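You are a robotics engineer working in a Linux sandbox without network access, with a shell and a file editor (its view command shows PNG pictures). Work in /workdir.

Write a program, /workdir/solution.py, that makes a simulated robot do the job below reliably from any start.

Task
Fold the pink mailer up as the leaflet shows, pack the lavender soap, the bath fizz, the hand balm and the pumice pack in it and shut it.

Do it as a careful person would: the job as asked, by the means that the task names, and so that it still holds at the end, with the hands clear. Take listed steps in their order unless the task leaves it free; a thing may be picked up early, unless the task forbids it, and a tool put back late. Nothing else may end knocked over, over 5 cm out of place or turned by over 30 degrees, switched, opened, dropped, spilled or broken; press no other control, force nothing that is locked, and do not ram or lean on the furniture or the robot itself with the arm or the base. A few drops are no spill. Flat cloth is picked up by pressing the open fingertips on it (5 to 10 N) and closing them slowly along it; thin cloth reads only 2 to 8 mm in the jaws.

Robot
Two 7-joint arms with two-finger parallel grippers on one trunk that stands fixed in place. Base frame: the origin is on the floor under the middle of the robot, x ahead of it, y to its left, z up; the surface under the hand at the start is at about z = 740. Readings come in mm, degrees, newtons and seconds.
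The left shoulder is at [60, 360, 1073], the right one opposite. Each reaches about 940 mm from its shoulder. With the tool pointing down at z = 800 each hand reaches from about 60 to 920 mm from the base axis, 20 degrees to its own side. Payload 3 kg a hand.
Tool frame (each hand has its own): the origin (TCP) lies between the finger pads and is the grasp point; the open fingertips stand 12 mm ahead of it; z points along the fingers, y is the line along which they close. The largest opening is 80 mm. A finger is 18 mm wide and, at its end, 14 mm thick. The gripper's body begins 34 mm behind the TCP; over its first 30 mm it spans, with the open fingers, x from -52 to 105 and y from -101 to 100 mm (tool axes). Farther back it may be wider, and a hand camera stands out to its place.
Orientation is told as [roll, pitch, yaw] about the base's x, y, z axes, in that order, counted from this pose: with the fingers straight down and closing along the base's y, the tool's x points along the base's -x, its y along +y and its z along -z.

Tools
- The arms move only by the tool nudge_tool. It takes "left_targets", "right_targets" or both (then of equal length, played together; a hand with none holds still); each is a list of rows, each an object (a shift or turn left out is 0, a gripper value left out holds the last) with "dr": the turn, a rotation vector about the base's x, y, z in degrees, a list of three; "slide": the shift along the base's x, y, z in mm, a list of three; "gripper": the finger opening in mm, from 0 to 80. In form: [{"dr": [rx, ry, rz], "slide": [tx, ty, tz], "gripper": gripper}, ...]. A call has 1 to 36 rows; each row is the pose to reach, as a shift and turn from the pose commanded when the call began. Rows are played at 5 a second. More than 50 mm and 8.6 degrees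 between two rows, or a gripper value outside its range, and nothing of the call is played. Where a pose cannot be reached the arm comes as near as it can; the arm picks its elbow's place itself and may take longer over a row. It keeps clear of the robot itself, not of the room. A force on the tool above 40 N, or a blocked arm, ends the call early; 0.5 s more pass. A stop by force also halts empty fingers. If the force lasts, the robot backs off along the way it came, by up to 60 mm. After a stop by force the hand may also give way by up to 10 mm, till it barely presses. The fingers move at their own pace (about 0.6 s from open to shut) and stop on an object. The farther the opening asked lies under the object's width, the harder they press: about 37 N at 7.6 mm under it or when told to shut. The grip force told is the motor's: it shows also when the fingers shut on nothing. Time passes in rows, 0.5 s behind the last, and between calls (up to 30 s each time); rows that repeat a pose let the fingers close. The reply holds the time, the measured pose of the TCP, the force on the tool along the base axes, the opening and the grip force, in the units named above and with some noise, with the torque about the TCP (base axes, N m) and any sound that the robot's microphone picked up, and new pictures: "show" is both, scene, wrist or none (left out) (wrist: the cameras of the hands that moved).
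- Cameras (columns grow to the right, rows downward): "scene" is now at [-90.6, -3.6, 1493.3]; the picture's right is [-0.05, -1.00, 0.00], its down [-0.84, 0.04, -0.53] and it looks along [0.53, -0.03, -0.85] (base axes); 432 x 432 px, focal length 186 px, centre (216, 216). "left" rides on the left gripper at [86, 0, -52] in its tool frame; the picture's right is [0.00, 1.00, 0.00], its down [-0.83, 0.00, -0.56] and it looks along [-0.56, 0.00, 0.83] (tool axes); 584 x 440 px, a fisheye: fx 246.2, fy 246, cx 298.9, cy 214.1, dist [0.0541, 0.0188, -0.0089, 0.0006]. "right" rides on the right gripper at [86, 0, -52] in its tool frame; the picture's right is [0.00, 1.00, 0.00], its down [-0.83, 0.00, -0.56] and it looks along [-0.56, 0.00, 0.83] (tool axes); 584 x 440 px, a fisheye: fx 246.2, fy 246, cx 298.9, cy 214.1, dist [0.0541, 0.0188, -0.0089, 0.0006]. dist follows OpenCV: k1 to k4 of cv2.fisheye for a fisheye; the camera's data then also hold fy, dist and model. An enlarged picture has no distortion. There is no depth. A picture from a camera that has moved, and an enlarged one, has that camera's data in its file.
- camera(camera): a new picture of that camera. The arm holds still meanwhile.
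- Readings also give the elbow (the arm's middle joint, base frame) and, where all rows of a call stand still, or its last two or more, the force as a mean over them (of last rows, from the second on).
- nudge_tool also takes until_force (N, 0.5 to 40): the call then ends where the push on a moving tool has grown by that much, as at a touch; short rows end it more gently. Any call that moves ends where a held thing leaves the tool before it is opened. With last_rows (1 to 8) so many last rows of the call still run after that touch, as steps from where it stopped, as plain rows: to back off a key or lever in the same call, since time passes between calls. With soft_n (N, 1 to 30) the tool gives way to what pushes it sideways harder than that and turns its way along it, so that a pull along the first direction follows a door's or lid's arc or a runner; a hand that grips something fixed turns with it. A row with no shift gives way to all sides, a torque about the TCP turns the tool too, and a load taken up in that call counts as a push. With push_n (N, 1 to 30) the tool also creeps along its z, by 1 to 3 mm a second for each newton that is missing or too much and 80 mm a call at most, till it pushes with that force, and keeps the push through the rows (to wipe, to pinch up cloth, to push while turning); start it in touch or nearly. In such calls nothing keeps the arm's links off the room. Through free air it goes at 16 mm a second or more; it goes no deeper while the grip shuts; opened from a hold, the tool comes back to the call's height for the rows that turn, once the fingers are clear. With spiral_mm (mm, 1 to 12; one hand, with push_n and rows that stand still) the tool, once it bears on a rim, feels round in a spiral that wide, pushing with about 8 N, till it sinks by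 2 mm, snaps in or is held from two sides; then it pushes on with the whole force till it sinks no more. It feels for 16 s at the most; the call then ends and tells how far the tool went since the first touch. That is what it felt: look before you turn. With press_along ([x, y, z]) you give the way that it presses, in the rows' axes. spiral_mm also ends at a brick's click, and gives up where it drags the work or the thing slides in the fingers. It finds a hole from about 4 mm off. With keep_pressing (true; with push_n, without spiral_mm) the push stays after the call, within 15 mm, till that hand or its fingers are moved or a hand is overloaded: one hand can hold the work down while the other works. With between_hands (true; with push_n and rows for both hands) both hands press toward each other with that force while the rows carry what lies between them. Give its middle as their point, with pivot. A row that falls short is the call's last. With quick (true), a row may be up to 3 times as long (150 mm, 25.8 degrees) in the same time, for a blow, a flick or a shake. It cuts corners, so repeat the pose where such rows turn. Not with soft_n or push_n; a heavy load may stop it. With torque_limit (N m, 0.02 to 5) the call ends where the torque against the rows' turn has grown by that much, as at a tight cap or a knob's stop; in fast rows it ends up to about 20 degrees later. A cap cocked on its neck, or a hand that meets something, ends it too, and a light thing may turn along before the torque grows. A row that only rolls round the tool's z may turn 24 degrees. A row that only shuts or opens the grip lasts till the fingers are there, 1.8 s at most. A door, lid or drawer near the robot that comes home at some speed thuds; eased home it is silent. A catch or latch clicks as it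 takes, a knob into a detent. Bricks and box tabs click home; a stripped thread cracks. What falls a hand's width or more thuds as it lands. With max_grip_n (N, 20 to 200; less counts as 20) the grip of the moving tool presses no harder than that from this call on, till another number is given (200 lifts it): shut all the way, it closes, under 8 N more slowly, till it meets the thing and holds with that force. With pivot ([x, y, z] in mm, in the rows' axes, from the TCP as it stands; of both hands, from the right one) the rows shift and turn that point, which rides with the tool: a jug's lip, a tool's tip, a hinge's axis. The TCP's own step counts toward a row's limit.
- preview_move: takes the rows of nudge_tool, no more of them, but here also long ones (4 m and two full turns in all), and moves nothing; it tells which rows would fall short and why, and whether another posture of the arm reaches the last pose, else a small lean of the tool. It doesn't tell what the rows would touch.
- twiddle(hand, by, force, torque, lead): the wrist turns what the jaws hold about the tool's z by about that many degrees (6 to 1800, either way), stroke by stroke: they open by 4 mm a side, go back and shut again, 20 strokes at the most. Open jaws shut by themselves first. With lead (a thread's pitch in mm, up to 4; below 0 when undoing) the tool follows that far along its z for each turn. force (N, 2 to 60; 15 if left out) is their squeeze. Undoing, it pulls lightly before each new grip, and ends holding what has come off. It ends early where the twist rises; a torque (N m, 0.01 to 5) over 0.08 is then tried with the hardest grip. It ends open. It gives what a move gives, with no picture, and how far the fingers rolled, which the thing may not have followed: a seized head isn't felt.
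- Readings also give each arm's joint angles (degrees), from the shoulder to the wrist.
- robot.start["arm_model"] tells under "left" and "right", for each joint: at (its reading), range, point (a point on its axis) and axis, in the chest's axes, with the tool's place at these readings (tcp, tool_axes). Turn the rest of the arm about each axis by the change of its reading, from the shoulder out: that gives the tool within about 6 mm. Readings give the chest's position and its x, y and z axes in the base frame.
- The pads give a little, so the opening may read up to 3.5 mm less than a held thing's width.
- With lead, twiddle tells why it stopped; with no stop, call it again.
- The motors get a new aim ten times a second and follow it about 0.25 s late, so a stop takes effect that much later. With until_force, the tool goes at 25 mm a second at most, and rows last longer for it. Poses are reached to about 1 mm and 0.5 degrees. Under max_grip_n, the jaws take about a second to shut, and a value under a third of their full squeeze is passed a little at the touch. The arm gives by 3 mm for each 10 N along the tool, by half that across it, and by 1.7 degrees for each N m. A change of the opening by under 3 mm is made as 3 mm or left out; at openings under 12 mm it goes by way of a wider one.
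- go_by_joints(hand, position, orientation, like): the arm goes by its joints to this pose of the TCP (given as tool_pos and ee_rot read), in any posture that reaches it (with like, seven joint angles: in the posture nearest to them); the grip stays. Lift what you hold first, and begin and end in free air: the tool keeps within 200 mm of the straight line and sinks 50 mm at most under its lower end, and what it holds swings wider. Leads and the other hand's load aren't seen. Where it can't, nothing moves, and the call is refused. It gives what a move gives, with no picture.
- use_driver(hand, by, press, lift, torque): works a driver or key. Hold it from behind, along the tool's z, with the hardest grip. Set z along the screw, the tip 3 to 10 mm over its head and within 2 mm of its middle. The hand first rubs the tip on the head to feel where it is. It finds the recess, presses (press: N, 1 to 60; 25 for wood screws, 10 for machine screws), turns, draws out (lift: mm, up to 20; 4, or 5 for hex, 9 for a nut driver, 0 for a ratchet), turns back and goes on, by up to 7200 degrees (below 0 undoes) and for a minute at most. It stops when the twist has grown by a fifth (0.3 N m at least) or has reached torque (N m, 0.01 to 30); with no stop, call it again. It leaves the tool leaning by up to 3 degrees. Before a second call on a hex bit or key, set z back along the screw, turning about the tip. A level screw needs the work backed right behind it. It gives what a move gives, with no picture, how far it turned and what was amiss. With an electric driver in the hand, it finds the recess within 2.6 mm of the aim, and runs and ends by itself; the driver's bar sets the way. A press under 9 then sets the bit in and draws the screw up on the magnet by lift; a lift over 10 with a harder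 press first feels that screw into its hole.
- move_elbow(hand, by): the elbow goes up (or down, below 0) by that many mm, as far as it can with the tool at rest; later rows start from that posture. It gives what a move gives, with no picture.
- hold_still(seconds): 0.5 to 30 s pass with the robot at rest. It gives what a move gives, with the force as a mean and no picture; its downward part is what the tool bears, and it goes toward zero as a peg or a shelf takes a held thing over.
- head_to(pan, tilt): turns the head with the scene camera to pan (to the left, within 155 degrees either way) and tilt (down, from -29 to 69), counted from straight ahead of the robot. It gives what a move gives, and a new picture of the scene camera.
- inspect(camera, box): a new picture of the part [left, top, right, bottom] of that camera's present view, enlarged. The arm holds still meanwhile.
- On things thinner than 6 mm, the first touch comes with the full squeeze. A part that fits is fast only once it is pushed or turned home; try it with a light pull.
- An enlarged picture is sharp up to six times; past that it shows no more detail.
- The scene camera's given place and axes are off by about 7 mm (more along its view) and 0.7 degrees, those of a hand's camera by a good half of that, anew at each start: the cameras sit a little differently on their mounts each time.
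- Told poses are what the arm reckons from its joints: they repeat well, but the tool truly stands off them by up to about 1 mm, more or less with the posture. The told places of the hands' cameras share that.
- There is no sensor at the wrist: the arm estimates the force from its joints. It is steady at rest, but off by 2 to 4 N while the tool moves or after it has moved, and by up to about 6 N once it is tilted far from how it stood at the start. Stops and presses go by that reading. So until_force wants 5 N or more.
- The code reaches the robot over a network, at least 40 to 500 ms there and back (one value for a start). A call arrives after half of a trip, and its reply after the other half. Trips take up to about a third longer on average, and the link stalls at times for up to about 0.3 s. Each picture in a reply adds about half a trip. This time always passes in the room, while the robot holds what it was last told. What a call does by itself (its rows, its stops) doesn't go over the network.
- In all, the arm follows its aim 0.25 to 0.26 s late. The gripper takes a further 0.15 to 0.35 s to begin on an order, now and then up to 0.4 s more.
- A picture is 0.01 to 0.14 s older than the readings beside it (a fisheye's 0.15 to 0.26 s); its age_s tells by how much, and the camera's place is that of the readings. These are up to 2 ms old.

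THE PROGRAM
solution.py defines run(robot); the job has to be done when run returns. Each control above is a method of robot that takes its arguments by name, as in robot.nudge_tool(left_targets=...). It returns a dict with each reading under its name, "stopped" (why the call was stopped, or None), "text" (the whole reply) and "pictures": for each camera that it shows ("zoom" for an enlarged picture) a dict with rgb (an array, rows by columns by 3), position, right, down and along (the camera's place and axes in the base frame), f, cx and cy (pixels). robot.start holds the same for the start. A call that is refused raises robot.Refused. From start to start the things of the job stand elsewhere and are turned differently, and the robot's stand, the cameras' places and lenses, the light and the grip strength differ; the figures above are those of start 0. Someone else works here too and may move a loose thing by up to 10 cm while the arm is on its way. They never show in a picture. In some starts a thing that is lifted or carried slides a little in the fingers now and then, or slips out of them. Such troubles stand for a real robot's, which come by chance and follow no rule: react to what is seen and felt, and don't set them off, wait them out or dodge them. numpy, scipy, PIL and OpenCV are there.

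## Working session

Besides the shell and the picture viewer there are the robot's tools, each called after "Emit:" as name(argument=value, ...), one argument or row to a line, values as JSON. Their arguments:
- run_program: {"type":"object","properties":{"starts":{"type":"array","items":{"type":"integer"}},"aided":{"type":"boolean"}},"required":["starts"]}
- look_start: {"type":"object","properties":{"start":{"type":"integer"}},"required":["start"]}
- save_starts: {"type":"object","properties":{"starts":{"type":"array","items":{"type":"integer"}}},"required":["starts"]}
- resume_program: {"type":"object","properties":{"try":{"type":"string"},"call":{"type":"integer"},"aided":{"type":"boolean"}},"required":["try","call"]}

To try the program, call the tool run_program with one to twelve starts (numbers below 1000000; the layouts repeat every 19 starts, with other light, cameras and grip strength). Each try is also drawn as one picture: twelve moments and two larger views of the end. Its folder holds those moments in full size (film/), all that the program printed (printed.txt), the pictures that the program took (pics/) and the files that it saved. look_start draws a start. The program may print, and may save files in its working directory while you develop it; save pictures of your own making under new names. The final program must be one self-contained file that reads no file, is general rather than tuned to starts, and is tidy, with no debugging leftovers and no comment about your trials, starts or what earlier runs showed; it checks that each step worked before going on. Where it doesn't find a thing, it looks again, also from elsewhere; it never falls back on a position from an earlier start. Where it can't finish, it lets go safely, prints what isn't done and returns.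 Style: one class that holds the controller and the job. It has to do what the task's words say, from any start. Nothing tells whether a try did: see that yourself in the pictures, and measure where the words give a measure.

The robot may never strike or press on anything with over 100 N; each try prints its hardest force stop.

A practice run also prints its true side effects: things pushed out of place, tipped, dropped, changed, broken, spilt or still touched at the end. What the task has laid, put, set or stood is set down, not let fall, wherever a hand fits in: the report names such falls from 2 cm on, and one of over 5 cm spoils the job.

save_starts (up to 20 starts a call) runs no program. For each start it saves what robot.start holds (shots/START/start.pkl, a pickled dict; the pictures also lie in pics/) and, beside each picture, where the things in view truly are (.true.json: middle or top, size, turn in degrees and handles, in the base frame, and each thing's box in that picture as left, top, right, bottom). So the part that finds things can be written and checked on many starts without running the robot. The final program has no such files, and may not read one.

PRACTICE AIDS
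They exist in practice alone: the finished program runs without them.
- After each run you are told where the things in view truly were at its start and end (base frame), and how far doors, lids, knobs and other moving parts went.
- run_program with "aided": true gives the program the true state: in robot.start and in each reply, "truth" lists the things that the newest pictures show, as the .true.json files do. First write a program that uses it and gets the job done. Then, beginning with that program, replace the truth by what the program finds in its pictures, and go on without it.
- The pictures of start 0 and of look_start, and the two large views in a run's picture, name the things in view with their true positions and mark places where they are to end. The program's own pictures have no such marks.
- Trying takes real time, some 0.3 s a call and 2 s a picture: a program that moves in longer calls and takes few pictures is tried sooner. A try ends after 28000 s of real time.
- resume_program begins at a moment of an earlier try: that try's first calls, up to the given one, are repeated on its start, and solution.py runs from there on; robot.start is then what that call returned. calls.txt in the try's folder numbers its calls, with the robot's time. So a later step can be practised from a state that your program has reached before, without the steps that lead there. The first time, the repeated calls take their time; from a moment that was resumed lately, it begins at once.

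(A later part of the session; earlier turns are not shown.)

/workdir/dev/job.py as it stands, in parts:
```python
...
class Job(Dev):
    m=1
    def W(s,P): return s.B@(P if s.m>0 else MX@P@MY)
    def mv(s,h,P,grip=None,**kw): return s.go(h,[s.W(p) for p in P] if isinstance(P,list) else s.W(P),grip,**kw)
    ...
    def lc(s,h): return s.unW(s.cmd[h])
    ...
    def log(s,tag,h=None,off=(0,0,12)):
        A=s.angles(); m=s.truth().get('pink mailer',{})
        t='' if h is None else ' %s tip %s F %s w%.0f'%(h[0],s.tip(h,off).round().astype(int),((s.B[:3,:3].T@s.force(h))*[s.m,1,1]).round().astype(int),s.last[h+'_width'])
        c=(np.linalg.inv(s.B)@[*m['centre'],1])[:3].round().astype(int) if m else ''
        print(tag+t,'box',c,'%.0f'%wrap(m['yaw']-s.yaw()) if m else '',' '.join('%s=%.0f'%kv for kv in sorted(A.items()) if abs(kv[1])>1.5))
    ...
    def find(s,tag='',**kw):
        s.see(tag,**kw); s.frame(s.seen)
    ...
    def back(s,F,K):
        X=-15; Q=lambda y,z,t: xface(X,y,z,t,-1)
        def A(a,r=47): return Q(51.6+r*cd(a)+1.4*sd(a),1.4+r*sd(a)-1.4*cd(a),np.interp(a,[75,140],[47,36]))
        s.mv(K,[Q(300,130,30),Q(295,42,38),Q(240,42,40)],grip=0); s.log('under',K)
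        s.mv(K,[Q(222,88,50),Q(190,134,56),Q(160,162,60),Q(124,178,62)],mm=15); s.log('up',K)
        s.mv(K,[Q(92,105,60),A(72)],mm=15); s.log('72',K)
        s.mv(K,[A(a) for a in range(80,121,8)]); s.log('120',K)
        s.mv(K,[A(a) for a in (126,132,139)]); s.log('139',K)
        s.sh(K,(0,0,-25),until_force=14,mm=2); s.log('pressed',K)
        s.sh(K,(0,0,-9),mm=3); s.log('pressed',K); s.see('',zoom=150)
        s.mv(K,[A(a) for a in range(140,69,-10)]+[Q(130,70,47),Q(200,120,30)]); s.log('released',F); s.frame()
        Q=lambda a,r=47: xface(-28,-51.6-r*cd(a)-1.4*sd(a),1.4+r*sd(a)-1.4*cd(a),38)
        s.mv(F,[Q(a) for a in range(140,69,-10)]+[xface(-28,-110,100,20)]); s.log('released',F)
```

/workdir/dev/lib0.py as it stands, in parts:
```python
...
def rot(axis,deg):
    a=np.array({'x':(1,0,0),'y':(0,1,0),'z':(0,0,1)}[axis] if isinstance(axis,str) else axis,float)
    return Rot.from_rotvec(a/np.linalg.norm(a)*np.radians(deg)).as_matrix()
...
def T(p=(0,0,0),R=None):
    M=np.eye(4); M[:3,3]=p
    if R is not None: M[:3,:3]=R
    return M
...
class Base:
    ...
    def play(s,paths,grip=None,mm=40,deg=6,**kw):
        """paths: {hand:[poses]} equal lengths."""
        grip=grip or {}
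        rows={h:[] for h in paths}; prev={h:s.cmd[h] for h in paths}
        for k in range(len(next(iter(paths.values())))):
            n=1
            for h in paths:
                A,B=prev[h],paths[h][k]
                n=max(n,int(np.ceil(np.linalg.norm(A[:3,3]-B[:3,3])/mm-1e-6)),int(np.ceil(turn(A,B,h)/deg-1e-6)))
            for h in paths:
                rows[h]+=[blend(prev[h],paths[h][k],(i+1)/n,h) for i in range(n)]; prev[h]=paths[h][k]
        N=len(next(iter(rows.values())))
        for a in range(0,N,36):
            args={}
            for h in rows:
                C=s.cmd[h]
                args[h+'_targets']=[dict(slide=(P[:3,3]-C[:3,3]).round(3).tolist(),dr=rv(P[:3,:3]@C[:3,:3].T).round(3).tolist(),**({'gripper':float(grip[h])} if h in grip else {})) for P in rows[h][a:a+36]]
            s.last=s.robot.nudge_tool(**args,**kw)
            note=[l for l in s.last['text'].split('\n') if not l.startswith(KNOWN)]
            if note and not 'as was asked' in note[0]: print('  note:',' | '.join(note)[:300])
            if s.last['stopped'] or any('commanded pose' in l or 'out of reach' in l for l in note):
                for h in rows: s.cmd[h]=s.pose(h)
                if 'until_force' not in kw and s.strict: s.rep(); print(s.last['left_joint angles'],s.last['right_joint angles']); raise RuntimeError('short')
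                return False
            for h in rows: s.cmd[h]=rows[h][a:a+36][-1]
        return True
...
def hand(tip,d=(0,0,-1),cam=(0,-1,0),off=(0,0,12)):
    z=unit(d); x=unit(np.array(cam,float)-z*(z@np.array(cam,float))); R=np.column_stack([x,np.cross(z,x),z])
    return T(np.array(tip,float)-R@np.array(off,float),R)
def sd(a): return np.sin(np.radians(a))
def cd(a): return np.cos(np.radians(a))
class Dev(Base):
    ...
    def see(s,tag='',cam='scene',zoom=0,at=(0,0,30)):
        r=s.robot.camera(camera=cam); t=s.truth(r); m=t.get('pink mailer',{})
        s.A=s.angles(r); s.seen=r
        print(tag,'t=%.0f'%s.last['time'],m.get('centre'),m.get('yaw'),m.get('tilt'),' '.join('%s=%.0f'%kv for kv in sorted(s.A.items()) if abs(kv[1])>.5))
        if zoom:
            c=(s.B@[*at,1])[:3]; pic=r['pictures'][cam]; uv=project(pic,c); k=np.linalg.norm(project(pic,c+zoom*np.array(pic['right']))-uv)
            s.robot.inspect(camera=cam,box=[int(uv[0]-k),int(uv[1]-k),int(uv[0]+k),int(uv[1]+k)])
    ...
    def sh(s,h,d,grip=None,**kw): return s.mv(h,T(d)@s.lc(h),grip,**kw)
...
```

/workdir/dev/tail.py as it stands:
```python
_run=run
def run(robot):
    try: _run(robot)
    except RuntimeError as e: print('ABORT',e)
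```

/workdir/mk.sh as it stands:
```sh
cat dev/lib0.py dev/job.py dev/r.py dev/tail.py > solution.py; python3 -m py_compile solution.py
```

Emit:
resume_program(
  try="030_start11",
  call=24,
  aided=true,
)

```text
start 11: the program ran to its end; ended at 139 s after 31 calls; force stops 0; side effects: none; picture: runs/035_start11/film.png
truly, at the start (base frame, mm): pink mailer middle [482.0, -4.0, 741.0], turned -88.0 degrees; lavender soap middle [384.0, 219.0, 749.0], turned 143.0 degrees; pink mailer inside top [486.0, -4.0, 743.0], turned -88.0 degrees; bath fizz middle [403.0, 371.0, 749.0], turned -88.0 degrees; hand balm middle [430.0, -338.0, 749.0], turned -157.0 degrees; pumice pack middle [571.0, -418.0, 749.0], turned -167.0 degrees; pink mailer right inner wall middle [488.0, -195.0, 741.0], turned to -0.0 degrees (shut 90.0, open 0.0); pink mailer right wall top middle [487.0, -164.0, 741.0], turned to -0.0 degrees (shut 90.0, open 0.0); pink mailer right outer wall middle [486.0, -132.0, 741.0], turned to -0.0 degrees (shut 90.0, open 0.0); pink mailer left inner wall middle [476.0, 187.0, 741.0], turned to -0.0 degrees (shut 90.0, open 0.0); pink mailer left wall top middle [477.0, 156.0, 741.0], turned to -0.0 degrees (shut 90.0, open 0.0); pink mailer right back ear middle [565.0, -119.0, 741.0], turned to 0.0 degrees (shut 90.0, open 0.0); pink mailer right front ear middle [407.0, -124.0, 741.0], turned to -0.0 degrees (shut 90.0, open 0.0); pink mailer left back ear middle [558.0, 116.0, 741.0], turned to 0.0 degrees (shut 90.0, open 0.0); pink mailer left outer wall middle [478.0, 123.0, 741.0], turned to -0.0 degrees (shut 90.0, open 0.0); pink mailer left lid wing middle [639.0, 109.0, 741.0], turned to 0.0 degrees (shut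 90.0, open 0.0)
truly, at the end (base frame, mm): pink mailer middle [459.0, -35.0, 741.0], turned -2.0 degrees; lavender soap middle [479.0, 470.0, 749.0], turned -180.0 degrees; pink mailer inside top [459.0, -31.0, 743.0], turned -2.0 degrees; bath fizz middle [569.0, 470.0, 749.0], turned 0.0 degrees; hand balm middle [481.0, -470.0, 749.0], turned 180.0 degrees; pumice pack middle [571.0, -418.0, 749.0], turned -167.0 degrees; pink mailer tuck flap middle [463.0, 85.0, 911.0], turned to 1.4 degrees (shut 90.0, open 0.0); pink mailer lid middle [462.0, 54.0, 843.0], turned to -8.6 degrees (shut 90.0, open 0.0); pink mailer left lid wing middle [354.0, 57.0, 843.0], turned to 0.1 degrees (shut 90.0, open 0.0); pink mailer front wall middle [457.0, -89.0, 770.0], turned to 85.0 degrees (shut 90.0, open 0.0); pink mailer right lid wing middle [570.0, 50.0, 843.0], turned to 0.1 degrees (shut 90.0, open 0.0); pink mailer left front ear middle [339.0, -85.0, 769.0], turned to -0.9 degrees (shut 90.0, open 0.0); pink mailer right front ear middle [574.0, -93.0, 769.0], turned to -0.9 degrees (shut 90.0, open 0.0); pink mailer back wall middle [461.0, 25.0, 770.0], turned to 73.7 degrees (shut 90.0, open 0.0); pink mailer left back ear middle [343.0, 29.0, 768.0], turned to -1.1 degrees (shut 90.0, open 0.0); pink mailer left outer wall middle [331.0, -31.0, 742.0], turned to 0.0 degrees (shut 90.0, open 0.0)
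truly, parts that move: pink mailer right inner wall turns from 90 (shut) to 0 (open) degrees: -0 at the start, -0 to -0 on the way, -0 at the end; pink mailer right wall top turns from 90 (shut) to 0 (open) degrees: -0 at the start, -0 to -0 on the way, -0 at the end; pink mailer right outer wall turns from 90 (shut) to 0 (open) degrees: -0 at the start, -0 to 2.8 on the way, 0.7 at the end; pink mailer left inner wall turns from 90 (shut) to 0 (open) degrees: -0 at the start, -0 to -0 on the way, -0 at the end; pink mailer left wall top turns from 90 (shut) to 0 (open) degrees: -0 at the start, -0 to -0 on the way, 0 at the end; pink mailer right back ear turns from 90 (shut) to 0 (open) degrees: 0 at the start, -4.5 to 0.1 on the way, -4.5 at the end; pink mailer right front ear turns from 90 (shut) to 0 (open) degrees: -0 at the start, -12.8 to -0 on the way, -0.9 at the end; pink mailer left back ear turns from 90 (shut) to 0 (open) degrees: 0 at the start, -4.5 to 0 on the way, -1.1 at the end
dragged t=59 [456.0, -67.0, 742.0] -1.0 0 
0 r tip [ -28 -107    1] F [ 0 -9  1] w0 box [0 2 2] 0 
58 r tip [-28 -25 122] F [ 0 -2  1] w0 box [ 1 26 44] 0 bw=55 fw=6 low=3 row=3
off r tip [ -28 -150   70] F [ 0  1 -1] w0 box [ 1  6 19] 0 bw=20 fw=2 low=3 row=3
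under r tip [-28 -88  23] F [ 1  0 -1] w0 box [ 0  0 21] -0 bw=22 fw=2 low=3
55 r tip [-28 -30 103] F [ 0 -1 -2] w0 box [ 0 19 45] -0 bw=56 fw=3 low=3
20 r tip [-28 -81  41] F [ 0 -2  2] w0 box [ 0  1 24] -0 bw=26 fw=2 low=3
unheld r tip [-28 -80  41] F [1 0 1] w0 box [ 0  3 24] -0 bw=25 fw=2
reheld l tip [-9  4  7] F [-2 -4 19] w80 box [0 0 2] -0 bw=14 fw=47
139 r tip [-27 -24  30] F [ 0 -5  2] w0 box [0 0 1] 0 bw=14 fw=136 lfe=-3 rfe=-3
pressed r tip [-27 -22  30] F [1 0 6] w0 box [0 2 1] 0 bw=14 fw=137 lfe=-6 rfe=-6
pressed r tip [-28 -23  25] F [-1  1 13] w0 box [0 2 1] 0 bw=14 fw=141 lfe=-13 rfe=-13
free r tip [-27 -22  24] F [ 1  0 12] w0 box [0 2 1] 0 bw=17 fw=142 lfe=-12 rfe=-12
under l tip [-14 244  45] F [ 0 -2  4] w17 box [0 0 1] 0 bw=19 fw=142 lfe=-12 rfe=-12
up l tip [-14 126 179] F [0 0 1] w0 box [0 0 1] 0 bw=63 fw=142 lfe=-13 lid=9 rfe=-13 tf=2
72 l tip [-13  72  51] F [-1  4 10] w0 box [0 0 1] 0 bw=76 fw=142 lfe=-13 lid=3
120 l tip [-14  34  47] F [2 0 5] w0 box [0 0 1] 0 bw=118 fw=142 lfe=-13
139 l tip [-14  24  39] F [0 4 9] w0 box [0 0 1] 0 bw=131 fw=142 lfe=-13 lid=-12
pressed l tip [-12  23  36] F [0 3 8] w0 box [1 0 1] 0 bw=134 fw=140 lfe=-10 lid=-17
pressed l tip [-13  21  32] F [ 0  1 21] w0 box [1 0 1] 0 bw=138 fw=140 lbe=-3 lfe=-9 lid=-24 rbe=-3
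 t=126 [458.0, -56.0, 741.0] -1.0 0 bw=138 fw=140 lbe=-4 lfe=-9 lid=-24 rbe=-4 tf=1
released r tip [-27 -25  26] F [0 0 5] w0 box [0 2 1] 0 bw=75 fw=138 lfe=-6 lid=-9 rfe=-6
released r tip [ -28 -117   99] F [-1  1 -2] w0 box [ 1 19  1] -1 bw=74 fw=85 lid=-9
end t=138 [459.0, -35.0, 741.0] -2.0 0 bw=74 fw=85 lbe=-1 lfe=-1 lid=-9 rfe=-1 tf=1
```

```bash
cd /workdir; python3 - <<'E'
s=open('dev/lib0.py').read()
s=s.replace("""        grip=grip or {}
""","""        grip=dict(grip or {}); grips={h:[] for h in paths}
""")
s=s.replace("""            n=1
            for h in paths:
                A,B=prev[h],paths[h][k]
""","""            n=1
            for h in paths:
                if isinstance(paths[h][k],tuple): paths[h][k],grip[h]=paths[h][k]
                A,B=prev[h],paths[h][k]
""")
s=s.replace("prev[h]=paths[h][k]\n","prev[h]=paths[h][k]; grips[h]+=[grip.get(h)]*n\n")
s=s.replace("**({'gripper':float(grip[h])} if h in grip else {})) for P in rows[h][a:a+36]]","**({} if g is None else {'gripper':float(g)})) for P,g in zip(rows[h][a:a+36],grips[h][a:a+36])]")
open('dev/lib0.py','w').write(s)
s=open('dev/job.py').read()
s=s.replace("    def W(s,P): return s.B@","    def W(s,P): return (s.W(P[0]),P[1]) if isinstance(P,tuple) else s.B@")
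s=s.replace("s.sh(K,(0,0,-9),mm=3); s.log('pressed',K); s.see('',zoom=150)","s.sh(K,(0,0,-12),mm=3); s.last=s.robot.hold_still(seconds=8); s.log('pressed',K)")
s+='''    def wall(s,z,x=-70): return hand((x,-51.6,z),cam=(-1,0,0))
    def take(s,H,fw=85):
        y=-45/np.tan(np.radians(fw))
        s.mv(H,[T((0,y-20,0))@s.wall(250),T((0,y,0))@s.wall(80),T((0,y,0))@s.wall(28)],grip=36)
        s.mv(H,s.lc(H),grip=0,max_grip_n=200); s.log('took',H); s.B=s.B@T((0,y,0))
    def carry(s,H,goal):
        s.mv(H,s.wall(48)); s.B=goal; s.mv(H,[s.wall(48),s.wall(35),s.wall(27)]); s.log('carried',H)
    def ears(s,S,bw):
        one=lambda x,y,z,t=0: hand((x,y,z),(0,sd(t),-cd(t)),off=(0,47,12))
        def ear(e,r): return 94.9+r*cd(e),r*sd(e)
        def path(way,y0,z,t,angles):
            out=[]
            for e,r in angles:
                x,y=ear(e,r); n=np.array([-sd(e),cd(e)]); c=np.array([x,y])-n*1.4-np.clip(n*4,-1,1)*[7,9]
                out.append(one(c[0],way*(y0-c[1]),z,t))
            return out
        go=[(e,36) for e in range(0,106,15)]+[(120,30),(135,26),(150,28),(160,35),(166,43)]
        back=[(e,40) for e in range(155,60,-15)]
        P=path(-1,51.6,22,0,go)
        s.mv(S,[one(131,-80,200),one(131,-80,22)],grip=80)
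        s.mv(S,P[:7],mm=10); s.log('fe 90',S,(0,47,12))
        s.mv(S,P[7:],mm=6); s.log('fe 166',S,(0,47,12))
        s.mv(S,path(-1,51.6,22,0,back)+[one(135,-25,22),one(150,-25,120)],mm=12); s.log('fe rest',S,(0,47,12))
        low=lambda x,y,z=26: hand((x,y,z),(-cd(30),0,-sd(30)),cam=(0,0,1))
        y0=51.6+26/np.tan(np.radians(bw))
        s.mv(S,[one(230,-25,140),low(200,y0+28,70),low(190,y0+28),low(133,y0+28)],grip=0); s.log('low',S)
        s.mv(S,[low(131,y0-10),low(120,y0-30),low(103,y0-34),low(91,y0-34)],mm=10); s.log('be 100',S)
        s.mv(S,[low(135,y0-34),low(200,y0-34,70),one(200,10,140,15)]); s.log('be rest',S)
        P=path(1,y0,26,15,go[3:])
        s.mv(S,[one(146,y0-22,100,15),one(146,y0-22,26,15)],grip=80)
        s.mv(S,P[:4],mm=10); s.log('be 90',S,(0,47,12))
        s.mv(S,P[4:],mm=6); s.log('be 166',S,(0,47,12))
        s.mv(S,path(1,y0,26,15,back)+[one(135,20,26,15),one(170,0,130)],mm=12); s.log('be rest',S,(0,47,12))
'''
open('dev/job.py','w').write(s)
E
tail -3 runs/035_start11/calls.txt
cat > dev/r.py <<'E'
def run(robot):
    b=Job(robot); b.find('walls')
    b.take('left'); b.carry('left',T((470,0,740),rot('z',-90)))
    b.ears('right',74); b.see('end',zoom=200)
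E
sh mk.sh
```

```text
53 137.8 s nudge_tool
54 138.2 s camera
55 138.7 s inspect
```

Emit:
resume_program(
  try="035_start11",
  call=54,
  aided=true,
)

```text
start 11: the program ran to its end; ended at 194 s after 18 calls; force stops 0; side effects: gift box front is still touched; picture: runs/036_start11/film.png
truly, at the start (base frame, mm): pink mailer middle [482.0, -4.0, 741.0], turned -88.0 degrees; lavender soap middle [384.0, 219.0, 749.0], turned 143.0 degrees; pink mailer inside top [486.0, -4.0, 743.0], turned -88.0 degrees; bath fizz middle [403.0, 371.0, 749.0], turned -88.0 degrees; hand balm middle [430.0, -338.0, 749.0], turned -157.0 degrees; pumice pack middle [571.0, -418.0, 749.0], turned -167.0 degrees; pink mailer right inner wall middle [488.0, -195.0, 741.0], turned to -0.0 degrees (shut 90.0, open 0.0); pink mailer right wall top middle [487.0, -164.0, 741.0], turned to -0.0 degrees (shut 90.0, open 0.0); pink mailer right outer wall middle [486.0, -132.0, 741.0], turned to -0.0 degrees (shut 90.0, open 0.0); pink mailer left inner wall middle [476.0, 187.0, 741.0], turned to -0.0 degrees (shut 90.0, open 0.0); pink mailer left wall top middle [477.0, 156.0, 741.0], turned to -0.0 degrees (shut 90.0, open 0.0); pink mailer right back ear middle [565.0, -119.0, 741.0], turned to 0.0 degrees (shut 90.0, open 0.0); pink mailer right front ear middle [407.0, -124.0, 741.0], turned to -0.0 degrees (shut 90.0, open 0.0); pink mailer left back ear middle [558.0, 116.0, 741.0], turned to 0.0 degrees (shut 90.0, open 0.0); pink mailer left outer wall middle [478.0, 123.0, 741.0], turned to -0.0 degrees (shut 90.0, open 0.0); pink mailer left lid wing middle [639.0, 109.0, 741.0], turned to 0.0 degrees (shut 90.0, open 0.0)
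truly, at the end (base frame, mm): pink mailer middle [470.0, 0.0, 742.0], turned -90.0 degrees; lavender soap middle [479.0, 470.0, 749.0], turned -180.0 degrees; pink mailer inside top [474.0, 0.0, 743.0], turned -90.0 degrees; bath fizz middle [569.0, 470.0, 749.0], turned 0.0 degrees; hand balm middle [481.0, -470.0, 749.0], turned 180.0 degrees; pumice pack middle [571.0, -418.0, 749.0], turned -167.0 degrees; pink mailer left front ear middle [417.0, 117.0, 769.0], turned to -0.9 degrees (shut 90.0, open 0.0); pink mailer front wall middle [418.0, -1.0, 770.0], turned to 89.8 degrees (shut 90.0, open 0.0); pink mailer left outer wall middle [469.0, 127.0, 742.0], turned to 0.1 degrees (shut 90.0, open 0.0); pink mailer left wall top middle [469.0, 160.0, 742.0], turned to -0.0 degrees (shut 90.0, open 0.0); pink mailer left back ear middle [536.0, 118.0, 764.0], turned to -1.0 degrees (shut 90.0, open 0.0); pink mailer left inner wall middle [469.0, 191.0, 742.0], turned to -0.0 degrees (shut 90.0, open 0.0); pink mailer back wall middle [538.0, 0.0, 766.0], turned to 56.4 degrees (shut 90.0, open 0.0); pink mailer right inner wall middle [471.0, -192.0, 742.0], turned to -0.0 degrees (shut 90.0, open 0.0); pink mailer right wall top middle [471.0, -160.0, 742.0], turned to -0.0 degrees (shut 90.0, open 0.0); pink mailer right back ear middle [520.0, -103.0, 776.0], turned to 67.9 degrees (shut 90.0, open 0.0)
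truly, parts that move: pink mailer right inner wall turns from 90 (shut) to 0 (open) degrees: -0 at the start, -0 to -0 on the way, -0 at the end; pink mailer right wall top turns from 90 (shut) to 0 (open) degrees: -0 at the start, -0 to -0 on the way, -0 at the end; pink mailer right outer wall turns from 90 (shut) to 0 (open) degrees: -0 at the start, -0 to 2.8 on the way, 0 at the end; pink mailer left inner wall turns from 90 (shut) to 0 (open) degrees: -0 at the start, -0 to -0 on the way, -0 at the end; pink mailer left wall top turns from 90 (shut) to 0 (open) degrees: -0 at the start, -0 to -0 on the way, -0 at the end; pink mailer right back ear turns from 90 (shut) to 0 (open) degrees: 0 at the start, -4.5 to 157.9 on the way, 67.9 at the end; pink mailer right front ear turns from 90 (shut) to 0 (open) degrees: -0 at the start, -12.8 to 167 on the way, 87.3 at the end; pink mailer left back ear turns from 90 (shut) to 0 (open) degrees: 0 at the start, -4.5 to 0 on the way, -1 at the end
walls t=138 [459.0, -35.0, 741.0] -2.0 0 bw=74 fw=85 lbe=-1 lfe=-1 lid=-9 rfe=-1 tf=1
took l tip [-70 -56  28] F [-1 -1  0] w3 box [ 0 -4  2] -0 bw=72 fw=90 lid=-9
carried l tip [-70 -52  28] F [0 0 5] w3 box [0 0 2] 0 bw=71 fw=90 lid=-9
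fe 90 r tip [103 -15  22] F [1 1 0] w80 box [-1  1  1] 1 fw=90 rfe=112
fe 166 r tip [ 60 -31  22] F [-1  0  0] w80 box [0 0 1] 0 fw=90 rfe=167
fe rest r tip [150 -25 120] F [2 0 0] w80 box [0 0 1] 0 bw=70 fw=90 rfe=87
low r tip [132  87  26] F [-2  0  1] w0 box [0 0 2] 0 fw=90
be 100 r tip [91 25 27] F [1 0 1] w0 box [-1  1  2] 1 bw=84 fw=90 rbe=115 rfe=87
be rest r tip [247  10 140] F [1 1 0] w0 box [0 0 1] 0 bw=75 fw=90 lid=-9
be 90 r tip [103  23  26] F [0 0 2] w80 box [0 0 1] 1 fw=90 rbe=100 rfe=87
be 166 r tip [60 39 25] F [1 2 0] w80 box [-1  1  2] 1 fw=90 rbe=158 rfe=87
be rest r tip [169  -1 130] F [0 0 0] w80 box [0 0 2] 0 bw=56 fw=90 rbe=68
end t=193 [470.0, 0.0, 742.0] -90.0 0 bw=56 fw=90 lbe=-1 lfe=-1 rbe=68
```

```bash
cd /workdir; ls; cat mk.sh; cat dev/lib0.py; cat dev/job.py; cat dev/r.py; cat dev/tail.py
```

```text
__pycache__
dev
mk.sh
pics
runs
shots
solution.py
start0
survey.py
cat dev/lib0.py dev/job.py dev/r.py dev/tail.py > solution.py; python3 -m py_compile solution.py
import numpy as np, cv2, json, pickle
from scipy.spatial.transform import Rotation as Rot
R0=np.diag([-1.,1.,-1.])
def rot(axis,deg):
    a=np.array({'x':(1,0,0),'y':(0,1,0),'z':(0,0,1)}[axis] if isinstance(axis,str) else axis,float)
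    return Rot.from_rotvec(a/np.linalg.norm(a)*np.radians(deg)).as_matrix()
def rpy(r,p,y): return Rot.from_euler('xyz',[r,p,y],degrees=True).as_matrix()@R0
def T(p=(0,0,0),R=None):
    M=np.eye(4); M[:3,3]=p
    if R is not None: M[:3,:3]=R
    return M
def rv(R): return Rot.from_matrix(R).as_rotvec(degrees=True)
def split(R,h):
    d=R[:,2]; ax=np.cross([0,0,-1.],d); n=np.linalg.norm(ax)
    lean=ax/n*np.arctan2(n,-d[2]) if n>1e-9 else np.zeros(3)
    Q=Rot.from_rotvec(-lean).as_matrix()@R@R0
    mid=-85 if h=='left' else 85
    return lean,(np.degrees(np.arctan2(Q[1,0],Q[0,0]))-mid+180)%360-180+mid
def blend(A,B,t,h):
    (la,ya),(lb,yb)=split(A[:3,:3],h),split(B[:3,:3],h)
    return T(A[:3,3]+(B[:3,3]-A[:3,3])*t,Rot.from_rotvec(la+(lb-la)*t).as_matrix()@rot('z',ya+(yb-ya)*t)@R0)
def turn(A,B,h):
    (la,ya),(lb,yb)=split(A[:3,:3],h),split(B[:3,:3],h)
    return np.hypot(np.degrees(np.linalg.norm(la-lb)),ya-yb)
KNOWN=('time','left_','right_','chest','head pan','left joints allow','right joints allow','stops so far')
class Base:
    strict=True
    def __init__(s,robot):
        s.robot=robot; s.last=robot.start
        s.cmd={h:s.pose(h) for h in ('left','right')}
    def pose(s,h): return T(s.last[h+'_tool_pos'],rpy(*s.last[h+'_ee_rot']))
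    def force(s,h): return np.array(s.last[h+'_wrist_force'])
    def play(s,paths,grip=None,mm=40,deg=6,**kw):
        """paths: {hand:[poses]} equal lengths."""
        grip=dict(grip or {}); grips={h:[] for h in paths}
        rows={h:[] for h in paths}; prev={h:s.cmd[h] for h in paths}
        for k in range(len(next(iter(paths.values())))):
            n=1
            for h in paths:
                if isinstance(paths[h][k],tuple): paths[h][k],grip[h]=paths[h][k]
                A,B=prev[h],paths[h][k]
                n=max(n,int(np.ceil(np.linalg.norm(A[:3,3]-B[:3,3])/mm-1e-6)),int(np.ceil(turn(A,B,h)/deg-1e-6)))
            for h in paths:
                rows[h]+=[blend(prev[h],paths[h][k],(i+1)/n,h) for i in range(n)]; prev[h]=paths[h][k]; grips[h]+=[grip.get(h)]*n
        N=len(next(iter(rows.values())))
        for a in range(0,N,36):
            args={}
            for h in rows:
                C=s.cmd[h]
                args[h+'_targets']=[dict(slide=(P[:3,3]-C[:3,3]).round(3).tolist(),dr=rv(P[:3,:3]@C[:3,:3].T).round(3).tolist(),**({} if g is None else {'gripper':float(g)})) for P,g in zip(rows[h][a:a+36],grips[h][a:a+36])]
            s.last=s.robot.nudge_tool(**args,**kw)
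            note=[l for l in s.last['text'].split('\n') if not l.startswith(KNOWN)]
            if note and not 'as was asked' in note[0]: print('  note:',' | '.join(note)[:300])
            if s.last['stopped'] or any('commanded pose' in l or 'out of reach' in l for l in note):
                for h in rows: s.cmd[h]=s.pose(h)
                if 'until_force' not in kw and s.strict: s.rep(); print(s.last['left_joint angles'],s.last['right_joint angles']); raise RuntimeError('short')
                return False
            for h in rows: s.cmd[h]=rows[h][a:a+36][-1]
        return True
    def go(s,h,P,grip=None,**kw):
        return s.play({h:P if isinstance(P,list) else [P]},{h:grip} if grip is not None else None,**kw)
    def rep(s,tag=''):
        for h in s.cmd:
            print(tag,h,s.last[h+'_tool_pos'],s.last[h+'_ee_rot'],'err',(s.pose(h)[:3,3]-s.cmd[h][:3,3]).round(1),'F',s.last[h+'_wrist_force'],'w',s.last[h+'_width'])
    def truth(s,r=None):
        return {t['name'].replace('pink mailer ',''):t for t in (r or s.last).get('truth',[])}
    def angles(s,r=None):
        t=s.truth(r)
        return {''.join(w[0] for w in n.split()) if ' ' in n else n:v['now'] for n,v in t.items() if 'now' in v}
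def project(pic,P):
    P=np.asarray(P,float)-pic['position']
    x,y,z=P@np.array(pic['right']),P@np.array(pic['down']),P@np.array(pic['along'])
    if pic.get('model')=='fisheye':
        r=np.hypot(x,y)+1e-9; th=np.arctan2(r,z); k=pic['dist']
        d=th*(1+k[0]*th**2+k[1]*th**4+k[2]*th**6+k[3]*th**8)
        return np.stack([pic['cx']+pic['f']*d*x/r,pic['cy']+pic['fy']*d*y/r],-1)
    z=np.where(z>1,z,1e-3)
    return np.stack([pic['cx']+pic['f']*x/z,pic['cy']+pic['f']*y/z],-1)
def unit(v): v=np.array(v,float); return v/np.linalg.norm(v)
def hand(tip,d=(0,0,-1),cam=(0,-1,0),off=(0,0,12)):
    z=unit(d); x=unit(np.array(cam,float)-z*(z@np.array(cam,float))); R=np.column_stack([x,np.cross(z,x),z])
    return T(np.array(tip,float)-R@np.array(off,float),R)
def sd(a): return np.sin(np.radians(a))
def cd(a): return np.cos(np.radians(a))
class Dev(Base):
    def frame(s,r=None):
        t=s.truth(r); m=t['pink mailer']; A=[(0,0)]; Q=[m['centre'][:2]]
        for n,p in {'back wall':(0,51.6),'front wall':(0,-51.6),'left outer wall':(-98.3,0),'right outer wall':(98.3,0)}.items():
            if n in t: A.append(p); Q.append(t[n]['pivot'][:2])
        for n,p,par in (('left wall top',(-156.3,0),'left outer wall'),('right wall top',(156.3,0),'right outer wall'),('left inner wall',(-163,0),'left wall top'),('right inner wall',(163,0),'right wall top'),('lid',(0,109.4),0),('tuck flap',(0,209.1),0),('left lid wing',(-86.9,157.8),0),('right lid wing',(86.9,157.8),0),('left back ear',(-94.9,81.3),0),('right back ear',(94.9,81.3),0),('left front ear',(-94.9,-81.3),0),('right front ear',(94.9,-81.3),0)):
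            if n in t and t[n]['pivot'][2]<743: A.append(p); Q.append(t[n]['pivot'][:2])
        A,Q=np.array(A,float),np.array(Q); a0,b0=A.mean(0),Q.mean(0); H=(A-a0).T@(Q-b0)
        a=np.degrees(np.arctan2(H[0,1]-H[1,0],H[0,0]+H[1,1])) if np.abs(A).max()>90 else m['yaw']
        R=rot('z',a); s.B=T([*(b0-R[:2,:2]@a0),740],R); return s.B
    def see(s,tag='',cam='scene',zoom=0,at=(0,0,30)):
        r=s.robot.camera(camera=cam); t=s.truth(r); m=t.get('pink mailer',{})
        s.A=s.angles(r); s.seen=r
        print(tag,'t=%.0f'%s.last['time'],m.get('centre'),m.get('yaw'),m.get('tilt'),' '.join('%s=%.0f'%kv for kv in sorted(s.A.items()) if abs(kv[1])>.5))
        if zoom:
            c=(s.B@[*at,1])[:3]; pic=r['pictures'][cam]; uv=project(pic,c); k=np.linalg.norm(project(pic,c+zoom*np.array(pic['right']))-uv)
            s.robot.inspect(camera=cam,box=[int(uv[0]-k),int(uv[1]-k),int(uv[0]+k),int(uv[1]+k)])
    def loc(s,h): return np.linalg.inv(s.B)@s.pose(h)
    def st(s,tag,h):
        L=s.loc(h); print(tag,h,'tip',(L@[0,0,12,1])[:3].round(1),'F',(s.B[:3,:3].T@s.force(h)).round(1),'w',s.last[h+'_width'],' '.join('%s=%.0f'%kv for kv in sorted(s.angles().items()) if abs(kv[1])>.5))
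    def tip(s,h,off=(0,0,12)): return (s.loc(h)@[*off,1])[:3]
    def lc(s,h): return np.linalg.inv(s.B)@s.cmd[h]
    def sh(s,h,d,grip=None,**kw): return s.mv(h,T(d)@s.lc(h),grip,**kw)
    def press(s,h,n=4,down=20):
        s.sh(h,(0,0,-down),until_force=6,mm=1.5); z=s.tip(h)[2]
        if n: s.sh(h,(0,0,-n))
        return z
    def mv(s,h,P,grip=None,**kw):
        return s.go(h,[s.B@p for p in P] if isinstance(P,list) else s.B@P,grip,**kw)
    def free(s,up=25):
        s.play({h:[T((0,0,up))@s.cmd[h]] for h in s.cmd})
        for h in s.cmd: s.cmd[h]=s.pose(h)
ITEMS={'lavender soap':(70,44),'bath fizz':(62,40),'hand balm':(72,30),'pumice pack':(60,36)}
MX,MY=np.diag([-1.,1,1,1]),np.diag([1.,-1,1,1])
OTHER={'left':'right','right':'left'}
def wrap(a): return (a+180)%360-180
def down(x,y,z,yaw=0): return T((x,y,740+z+12),rot('z',yaw)@R0)
def yface(x,y,z,t): return hand((x,y,z),(0,sd(t),-cd(t)),cam=(-1,0,0),off=(0,14,12))
def xface(x,y,z,t,way=1,off=(-7.5,0,11.5)): return hand((x,y,z),(0,way*sd(t),-cd(t)),cam=(0,-way,0),off=off)
class Job(Dev):
    m=1
    def W(s,P): return (s.W(P[0]),P[1]) if isinstance(P,tuple) else s.B@(P if s.m>0 else MX@P@MY)
    def mv(s,h,P,grip=None,**kw): return s.go(h,[s.W(p) for p in P] if isinstance(P,list) else s.W(P),grip,**kw)
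    def both(s,paths,grip=None,**kw): return s.play({h:[s.W(p) for p in v] for h,v in paths.items()},grip,**kw)
    def unW(s,P):
        L=np.linalg.inv(s.B)@P; return L if s.m>0 else MX@L@MY
    def lc(s,h): return s.unW(s.cmd[h])
    def loc(s,h): return s.unW(s.pose(h))
    def log(s,tag,h=None,off=(0,0,12)):
        A=s.angles(); m=s.truth().get('pink mailer',{})
        t='' if h is None else ' %s tip %s F %s w%.0f'%(h[0],s.tip(h,off).round().astype(int),((s.B[:3,:3].T@s.force(h))*[s.m,1,1]).round().astype(int),s.last[h+'_width'])
        c=(np.linalg.inv(s.B)@[*m['centre'],1])[:3].round().astype(int) if m else ''
        print(tag+t,'box',c,'%.0f'%wrap(m['yaw']-s.yaw()) if m else '',' '.join('%s=%.0f'%kv for kv in sorted(A.items()) if abs(kv[1])>1.5))
    def yaw(s): return np.degrees(np.arctan2(s.B[1,0],s.B[0,0]))
    def frame(s,r=None):
        t=s.truth(r); m=t['pink mailer']; c=np.array(m['centre'][:2]); yaws=[]
        for n,a in (('front wall',0),('back wall',0),('lid',0),('left outer wall',90),('right outer wall',90),('left wall top',90),('right wall top',90)):
            if n in t: ax=t[n]['axis']; yaws.append((np.degrees(np.arctan2(ax[1],ax[0]))+a-m['yaw']+90)%180-90)
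        yaw=m['yaw']+(np.clip(np.mean(yaws),-.5,.5) if yaws else 0); R=rot('z',yaw); cs=[c]
        for n,p in {'back wall':(0,51.6),'front wall':(0,-51.6),'left outer wall':(-98.3,0),'right outer wall':(98.3,0)}.items():
            if n in t: cs.append(t[n]['pivot'][:2]-R[:2,:2]@p)
        s.B=T([*np.mean(cs,0),740],R); return s.B
    def find(s,tag='',**kw):
        s.see(tag,**kw); s.frame(s.seen)
    def rest(s,h): return down(430,330 if h=='left' else -330,280)
    def park(s):
        t=s.truth()
        for h,side,names in (('left',1,list(ITEMS)[:2]),('right',-1,list(ITEMS)[2:])):
            for n in names:
                x,y,_=t[n]['centre']; yaw=(t[n]['yaw']+90+side*20)%180-90-side*20
                if abs(y)>410: continue
                spots=[(px,side*470) for px in (480,570,660,750)]
                px,py=next(p for p in spots if all(np.hypot(*(np.array(t[k]['centre'][:2])-p))>88 for k in names if k!=n))
                s.go(h,[down(x,y,90,yaw),down(x,y,30,yaw),down(x,y,5,yaw)],grip=ITEMS[n][1]+24)
                s.go(h,s.cmd[h],grip=0,max_grip_n=20); w=s.last[h+'_width']
                s.go(h,[down(x,y,50,yaw),down(px,py,50),down(px,py,15),down(px,py,5.5)])
                s.go(h,s.cmd[h],grip=w+20); s.go(h,down(px,py,90)); t[n]['centre']=[px,py,749]; print('parked',n,w)
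        s.play({h:[s.rest(h)] for h in OTHER})
    def drag(s,goal):
        turn_=wrap(np.degrees(np.arctan2(goal[1,0],goal[0,0]))-s.yaw())
        def at(t): return T(s.B[:3,3]+(goal-s.B)[:3,3]*t,rot('z',s.yaw()+turn_*t))
        side=np.sign(at(.5)[1,0]); sides={'left':side,'right':-side}
        def P(h,t,z,gap=1.5):
            B=at(t); N=np.array([[.502*sides[h],.865],[.839*sides[h],-.544]])
            c=np.linalg.solve(N,np.array([151.2,30.3])+gap+np.abs(N@B[:2,:2].T)@[9,14])
            return down(*(B@[*c,0,1])[:2],z)
        s.play({h:[P(h,0,100,8),P(h,0,10,8)] for h in sides},{'left':0,'right':0})
        s.play({h:[P(h,0,1,8),P(h,0,1,8),P(h,0,1)] for h in sides},mm=3)
        s.play({h:[P(h,t,1) for t in np.linspace(0,1,12)] for h in sides},mm=12); s.rep()
        s.play({h:[P(h,1,1,5),P(h,1,60,8)] for h in sides})
    def front(s,F,K):
        X=-28; off=(0,14,12)
        hold=lambda y,z: xface(-10,y,z,26,-1,(0,0,12))
        s.both({K:[hold(70,90),hold(70,14)],F:[yface(X,-140,90,3),yface(X,-118,14,0)]},{F:0,K:80})
        s.press(K,7); s.frame()
        def P(a,out=0):
            r=np.interp(a,[0,25,58],[156,153,143])+out; z=.3+r*sd(a)
            return yface(X,51.6-r*cd(a),z,min(1.8*(z-.3),20+.45*z,52))
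        s.mv(F,[yface(X,-114,1.5,0),yface(X,-113,.3,0),P(0),P(0)],mm=4); s.log('0',F,off)
        s.mv(F,[P(a) for a in np.arange(0,5.1,.5)]+[P(a) for a in np.arange(6,28.1,1.5)]+[P(a) for a in range(31,59,3)],mm=8); s.log('58',F,off)
        s.mv(F,[P(a,(58-a)*.4) for a in range(53,22,-5)]+[yface(X,-150,70,30)]); s.log('off',F,off); s.frame()
        s.mv(F,[xface(X,-150,70,20),xface(X,-130,27,35),xface(X,-82,27,35)]); s.log('under',F)
        Q=lambda a: xface(X,51.6-134*cd(a),134*sd(a),min(55,25+a*.9))
        s.mv(F,[Q(a) for a in range(15,56,5)]); s.log('55',F)
        s.mv(F,[Q(a) for a in range(50,19,-5)]); s.log('20',F)
        s.mv(K,[hold(70,14),hold(70,50),hold(3,60)],mm=10); s.log('unheld',F); s.frame()
        def Q(a,r=47): return xface(X,-51.6-r*cd(a)-1.4*sd(a),1.4+r*sd(a)-1.4*cd(a),38)
        s.both({K:[hold(4,20),hold(5,-1)],F:[Q(50,44),Q(45,44)]},mm=4); s.log('reheld',K); s.frame()
        s.mv(F,[Q(a) for a in range(45,141,10)]+[Q(139)],mm=12); s.log('139',F)
        s.sh(F,(0,0,-25),until_force=14,mm=2); s.log('pressed',F)
        s.sh(F,(0,0,-8),mm=3); s.log('pressed',F)
        s.mv(K,[hold(14,20),hold(60,100),hold(200,130)]); s.log('free',F); s.frame()
    def back(s,F,K):
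        X=-15; Q=lambda y,z,t: xface(X,y,z,t,-1)
        def A(a,r=47): return Q(51.6+r*cd(a)+1.4*sd(a),1.4+r*sd(a)-1.4*cd(a),np.interp(a,[75,140],[47,36]))
        s.mv(K,[Q(300,130,30),Q(295,42,38),Q(240,42,40)],grip=0); s.log('under',K)
        s.mv(K,[Q(222,88,50),Q(190,134,56),Q(160,162,60),Q(124,178,62)],mm=15); s.log('up',K)
        s.mv(K,[Q(92,105,60),A(72)],mm=15); s.log('72',K)
        s.mv(K,[A(a) for a in range(80,121,8)]); s.log('120',K)
        s.mv(K,[A(a) for a in (126,132,139)]); s.log('139',K)
        s.sh(K,(0,0,-25),until_force=14,mm=2); s.log('pressed',K)
        s.sh(K,(0,0,-12),mm=3); s.last=s.robot.hold_still(seconds=8); s.log('pressed',K)
        s.mv(K,[A(a) for a in range(140,69,-10)]+[Q(130,70,47),Q(200,120,30)]); s.log('released',F); s.frame()
        Q=lambda a,r=47: xface(-28,-51.6-r*cd(a)-1.4*sd(a),1.4+r*sd(a)-1.4*cd(a),38)
        s.mv(F,[Q(a) for a in range(140,69,-10)]+[xface(-28,-110,100,20)]); s.log('released',F)
    def wall(s,z,x=-70): return hand((x,-51.6,z),cam=(-1,0,0))
    def take(s,H,fw=85):
        y=-45/np.tan(np.radians(fw))
        s.mv(H,[T((0,y-20,0))@s.wall(250),T((0,y,0))@s.wall(80),T((0,y,0))@s.wall(28)],grip=36)
        s.mv(H,s.lc(H),grip=0,max_grip_n=200); s.log('took',H); s.B=s.B@T((0,y,0))
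    def carry(s,H,goal):
        s.mv(H,s.wall(48)); s.B=goal; s.mv(H,[s.wall(48),s.wall(35),s.wall(27)]); s.log('carried',H)
    def ears(s,S,bw):
        one=lambda x,y,z,t=0: hand((x,y,z),(0,sd(t),-cd(t)),off=(0,47,12))
        def ear(e,r): return 94.9+r*cd(e),r*sd(e)
        def path(way,y0,z,t,angles):
            out=[]
            for e,r in angles:
                x,y=ear(e,r); n=np.array([-sd(e),cd(e)]); c=np.array([x,y])-n*1.4-np.clip(n*4,-1,1)*[7,9]
                out.append(one(c[0],way*(y0-c[1]),z,t))
            return out
        go=[(e,36) for e in range(0,106,15)]+[(120,30),(135,26),(150,28),(160,35),(166,43)]
        back=[(e,40) for e in range(155,60,-15)]
        P=path(-1,51.6,22,0,go)
        s.mv(S,[one(131,-80,200),one(131,-80,22)],grip=80)
        s.mv(S,P[:7],mm=10); s.log('fe 90',S,(0,47,12))
        s.mv(S,P[7:],mm=6); s.log('fe 166',S,(0,47,12))
        s.mv(S,path(-1,51.6,22,0,back)+[one(135,-25,22),one(150,-25,120)],mm=12); s.log('fe rest',S,(0,47,12))
        low=lambda x,y,z=26: hand((x,y,z),(-cd(30),0,-sd(30)),cam=(0,0,1))
        y0=51.6+26/np.tan(np.radians(bw))
        s.mv(S,[one(230,-25,140),low(200,y0+28,70),low(190,y0+28),low(133,y0+28)],grip=0); s.log('low',S)
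        s.mv(S,[low(131,y0-10),low(120,y0-30),low(103,y0-34),low(91,y0-34)],mm=10); s.log('be 100',S)
        s.mv(S,[low(135,y0-34),low(200,y0-34,70),one(200,10,140,15)]); s.log('be rest',S)
        P=path(1,y0,26,15,go[3:])
        s.mv(S,[one(146,y0-22,100,15),one(146,y0-22,26,15)],grip=80)
        s.mv(S,P[:4],mm=10); s.log('be 90',S,(0,47,12))
        s.mv(S,P[4:],mm=6); s.log('be 166',S,(0,47,12))
        s.mv(S,path(1,y0,26,15,back)+[one(135,20,26,15),one(170,0,130)],mm=12); s.log('be rest',S,(0,47,12))
def run(robot):
    b=Job(robot); b.find('walls')
    b.take('left'); b.carry('left',T((470,0,740),rot('z',-90)))
    b.ears('right',74); b.see('end',zoom=200)
_run=run
def run(robot):
    try: _run(robot)
    except RuntimeError as e: print('ABORT',e)
```

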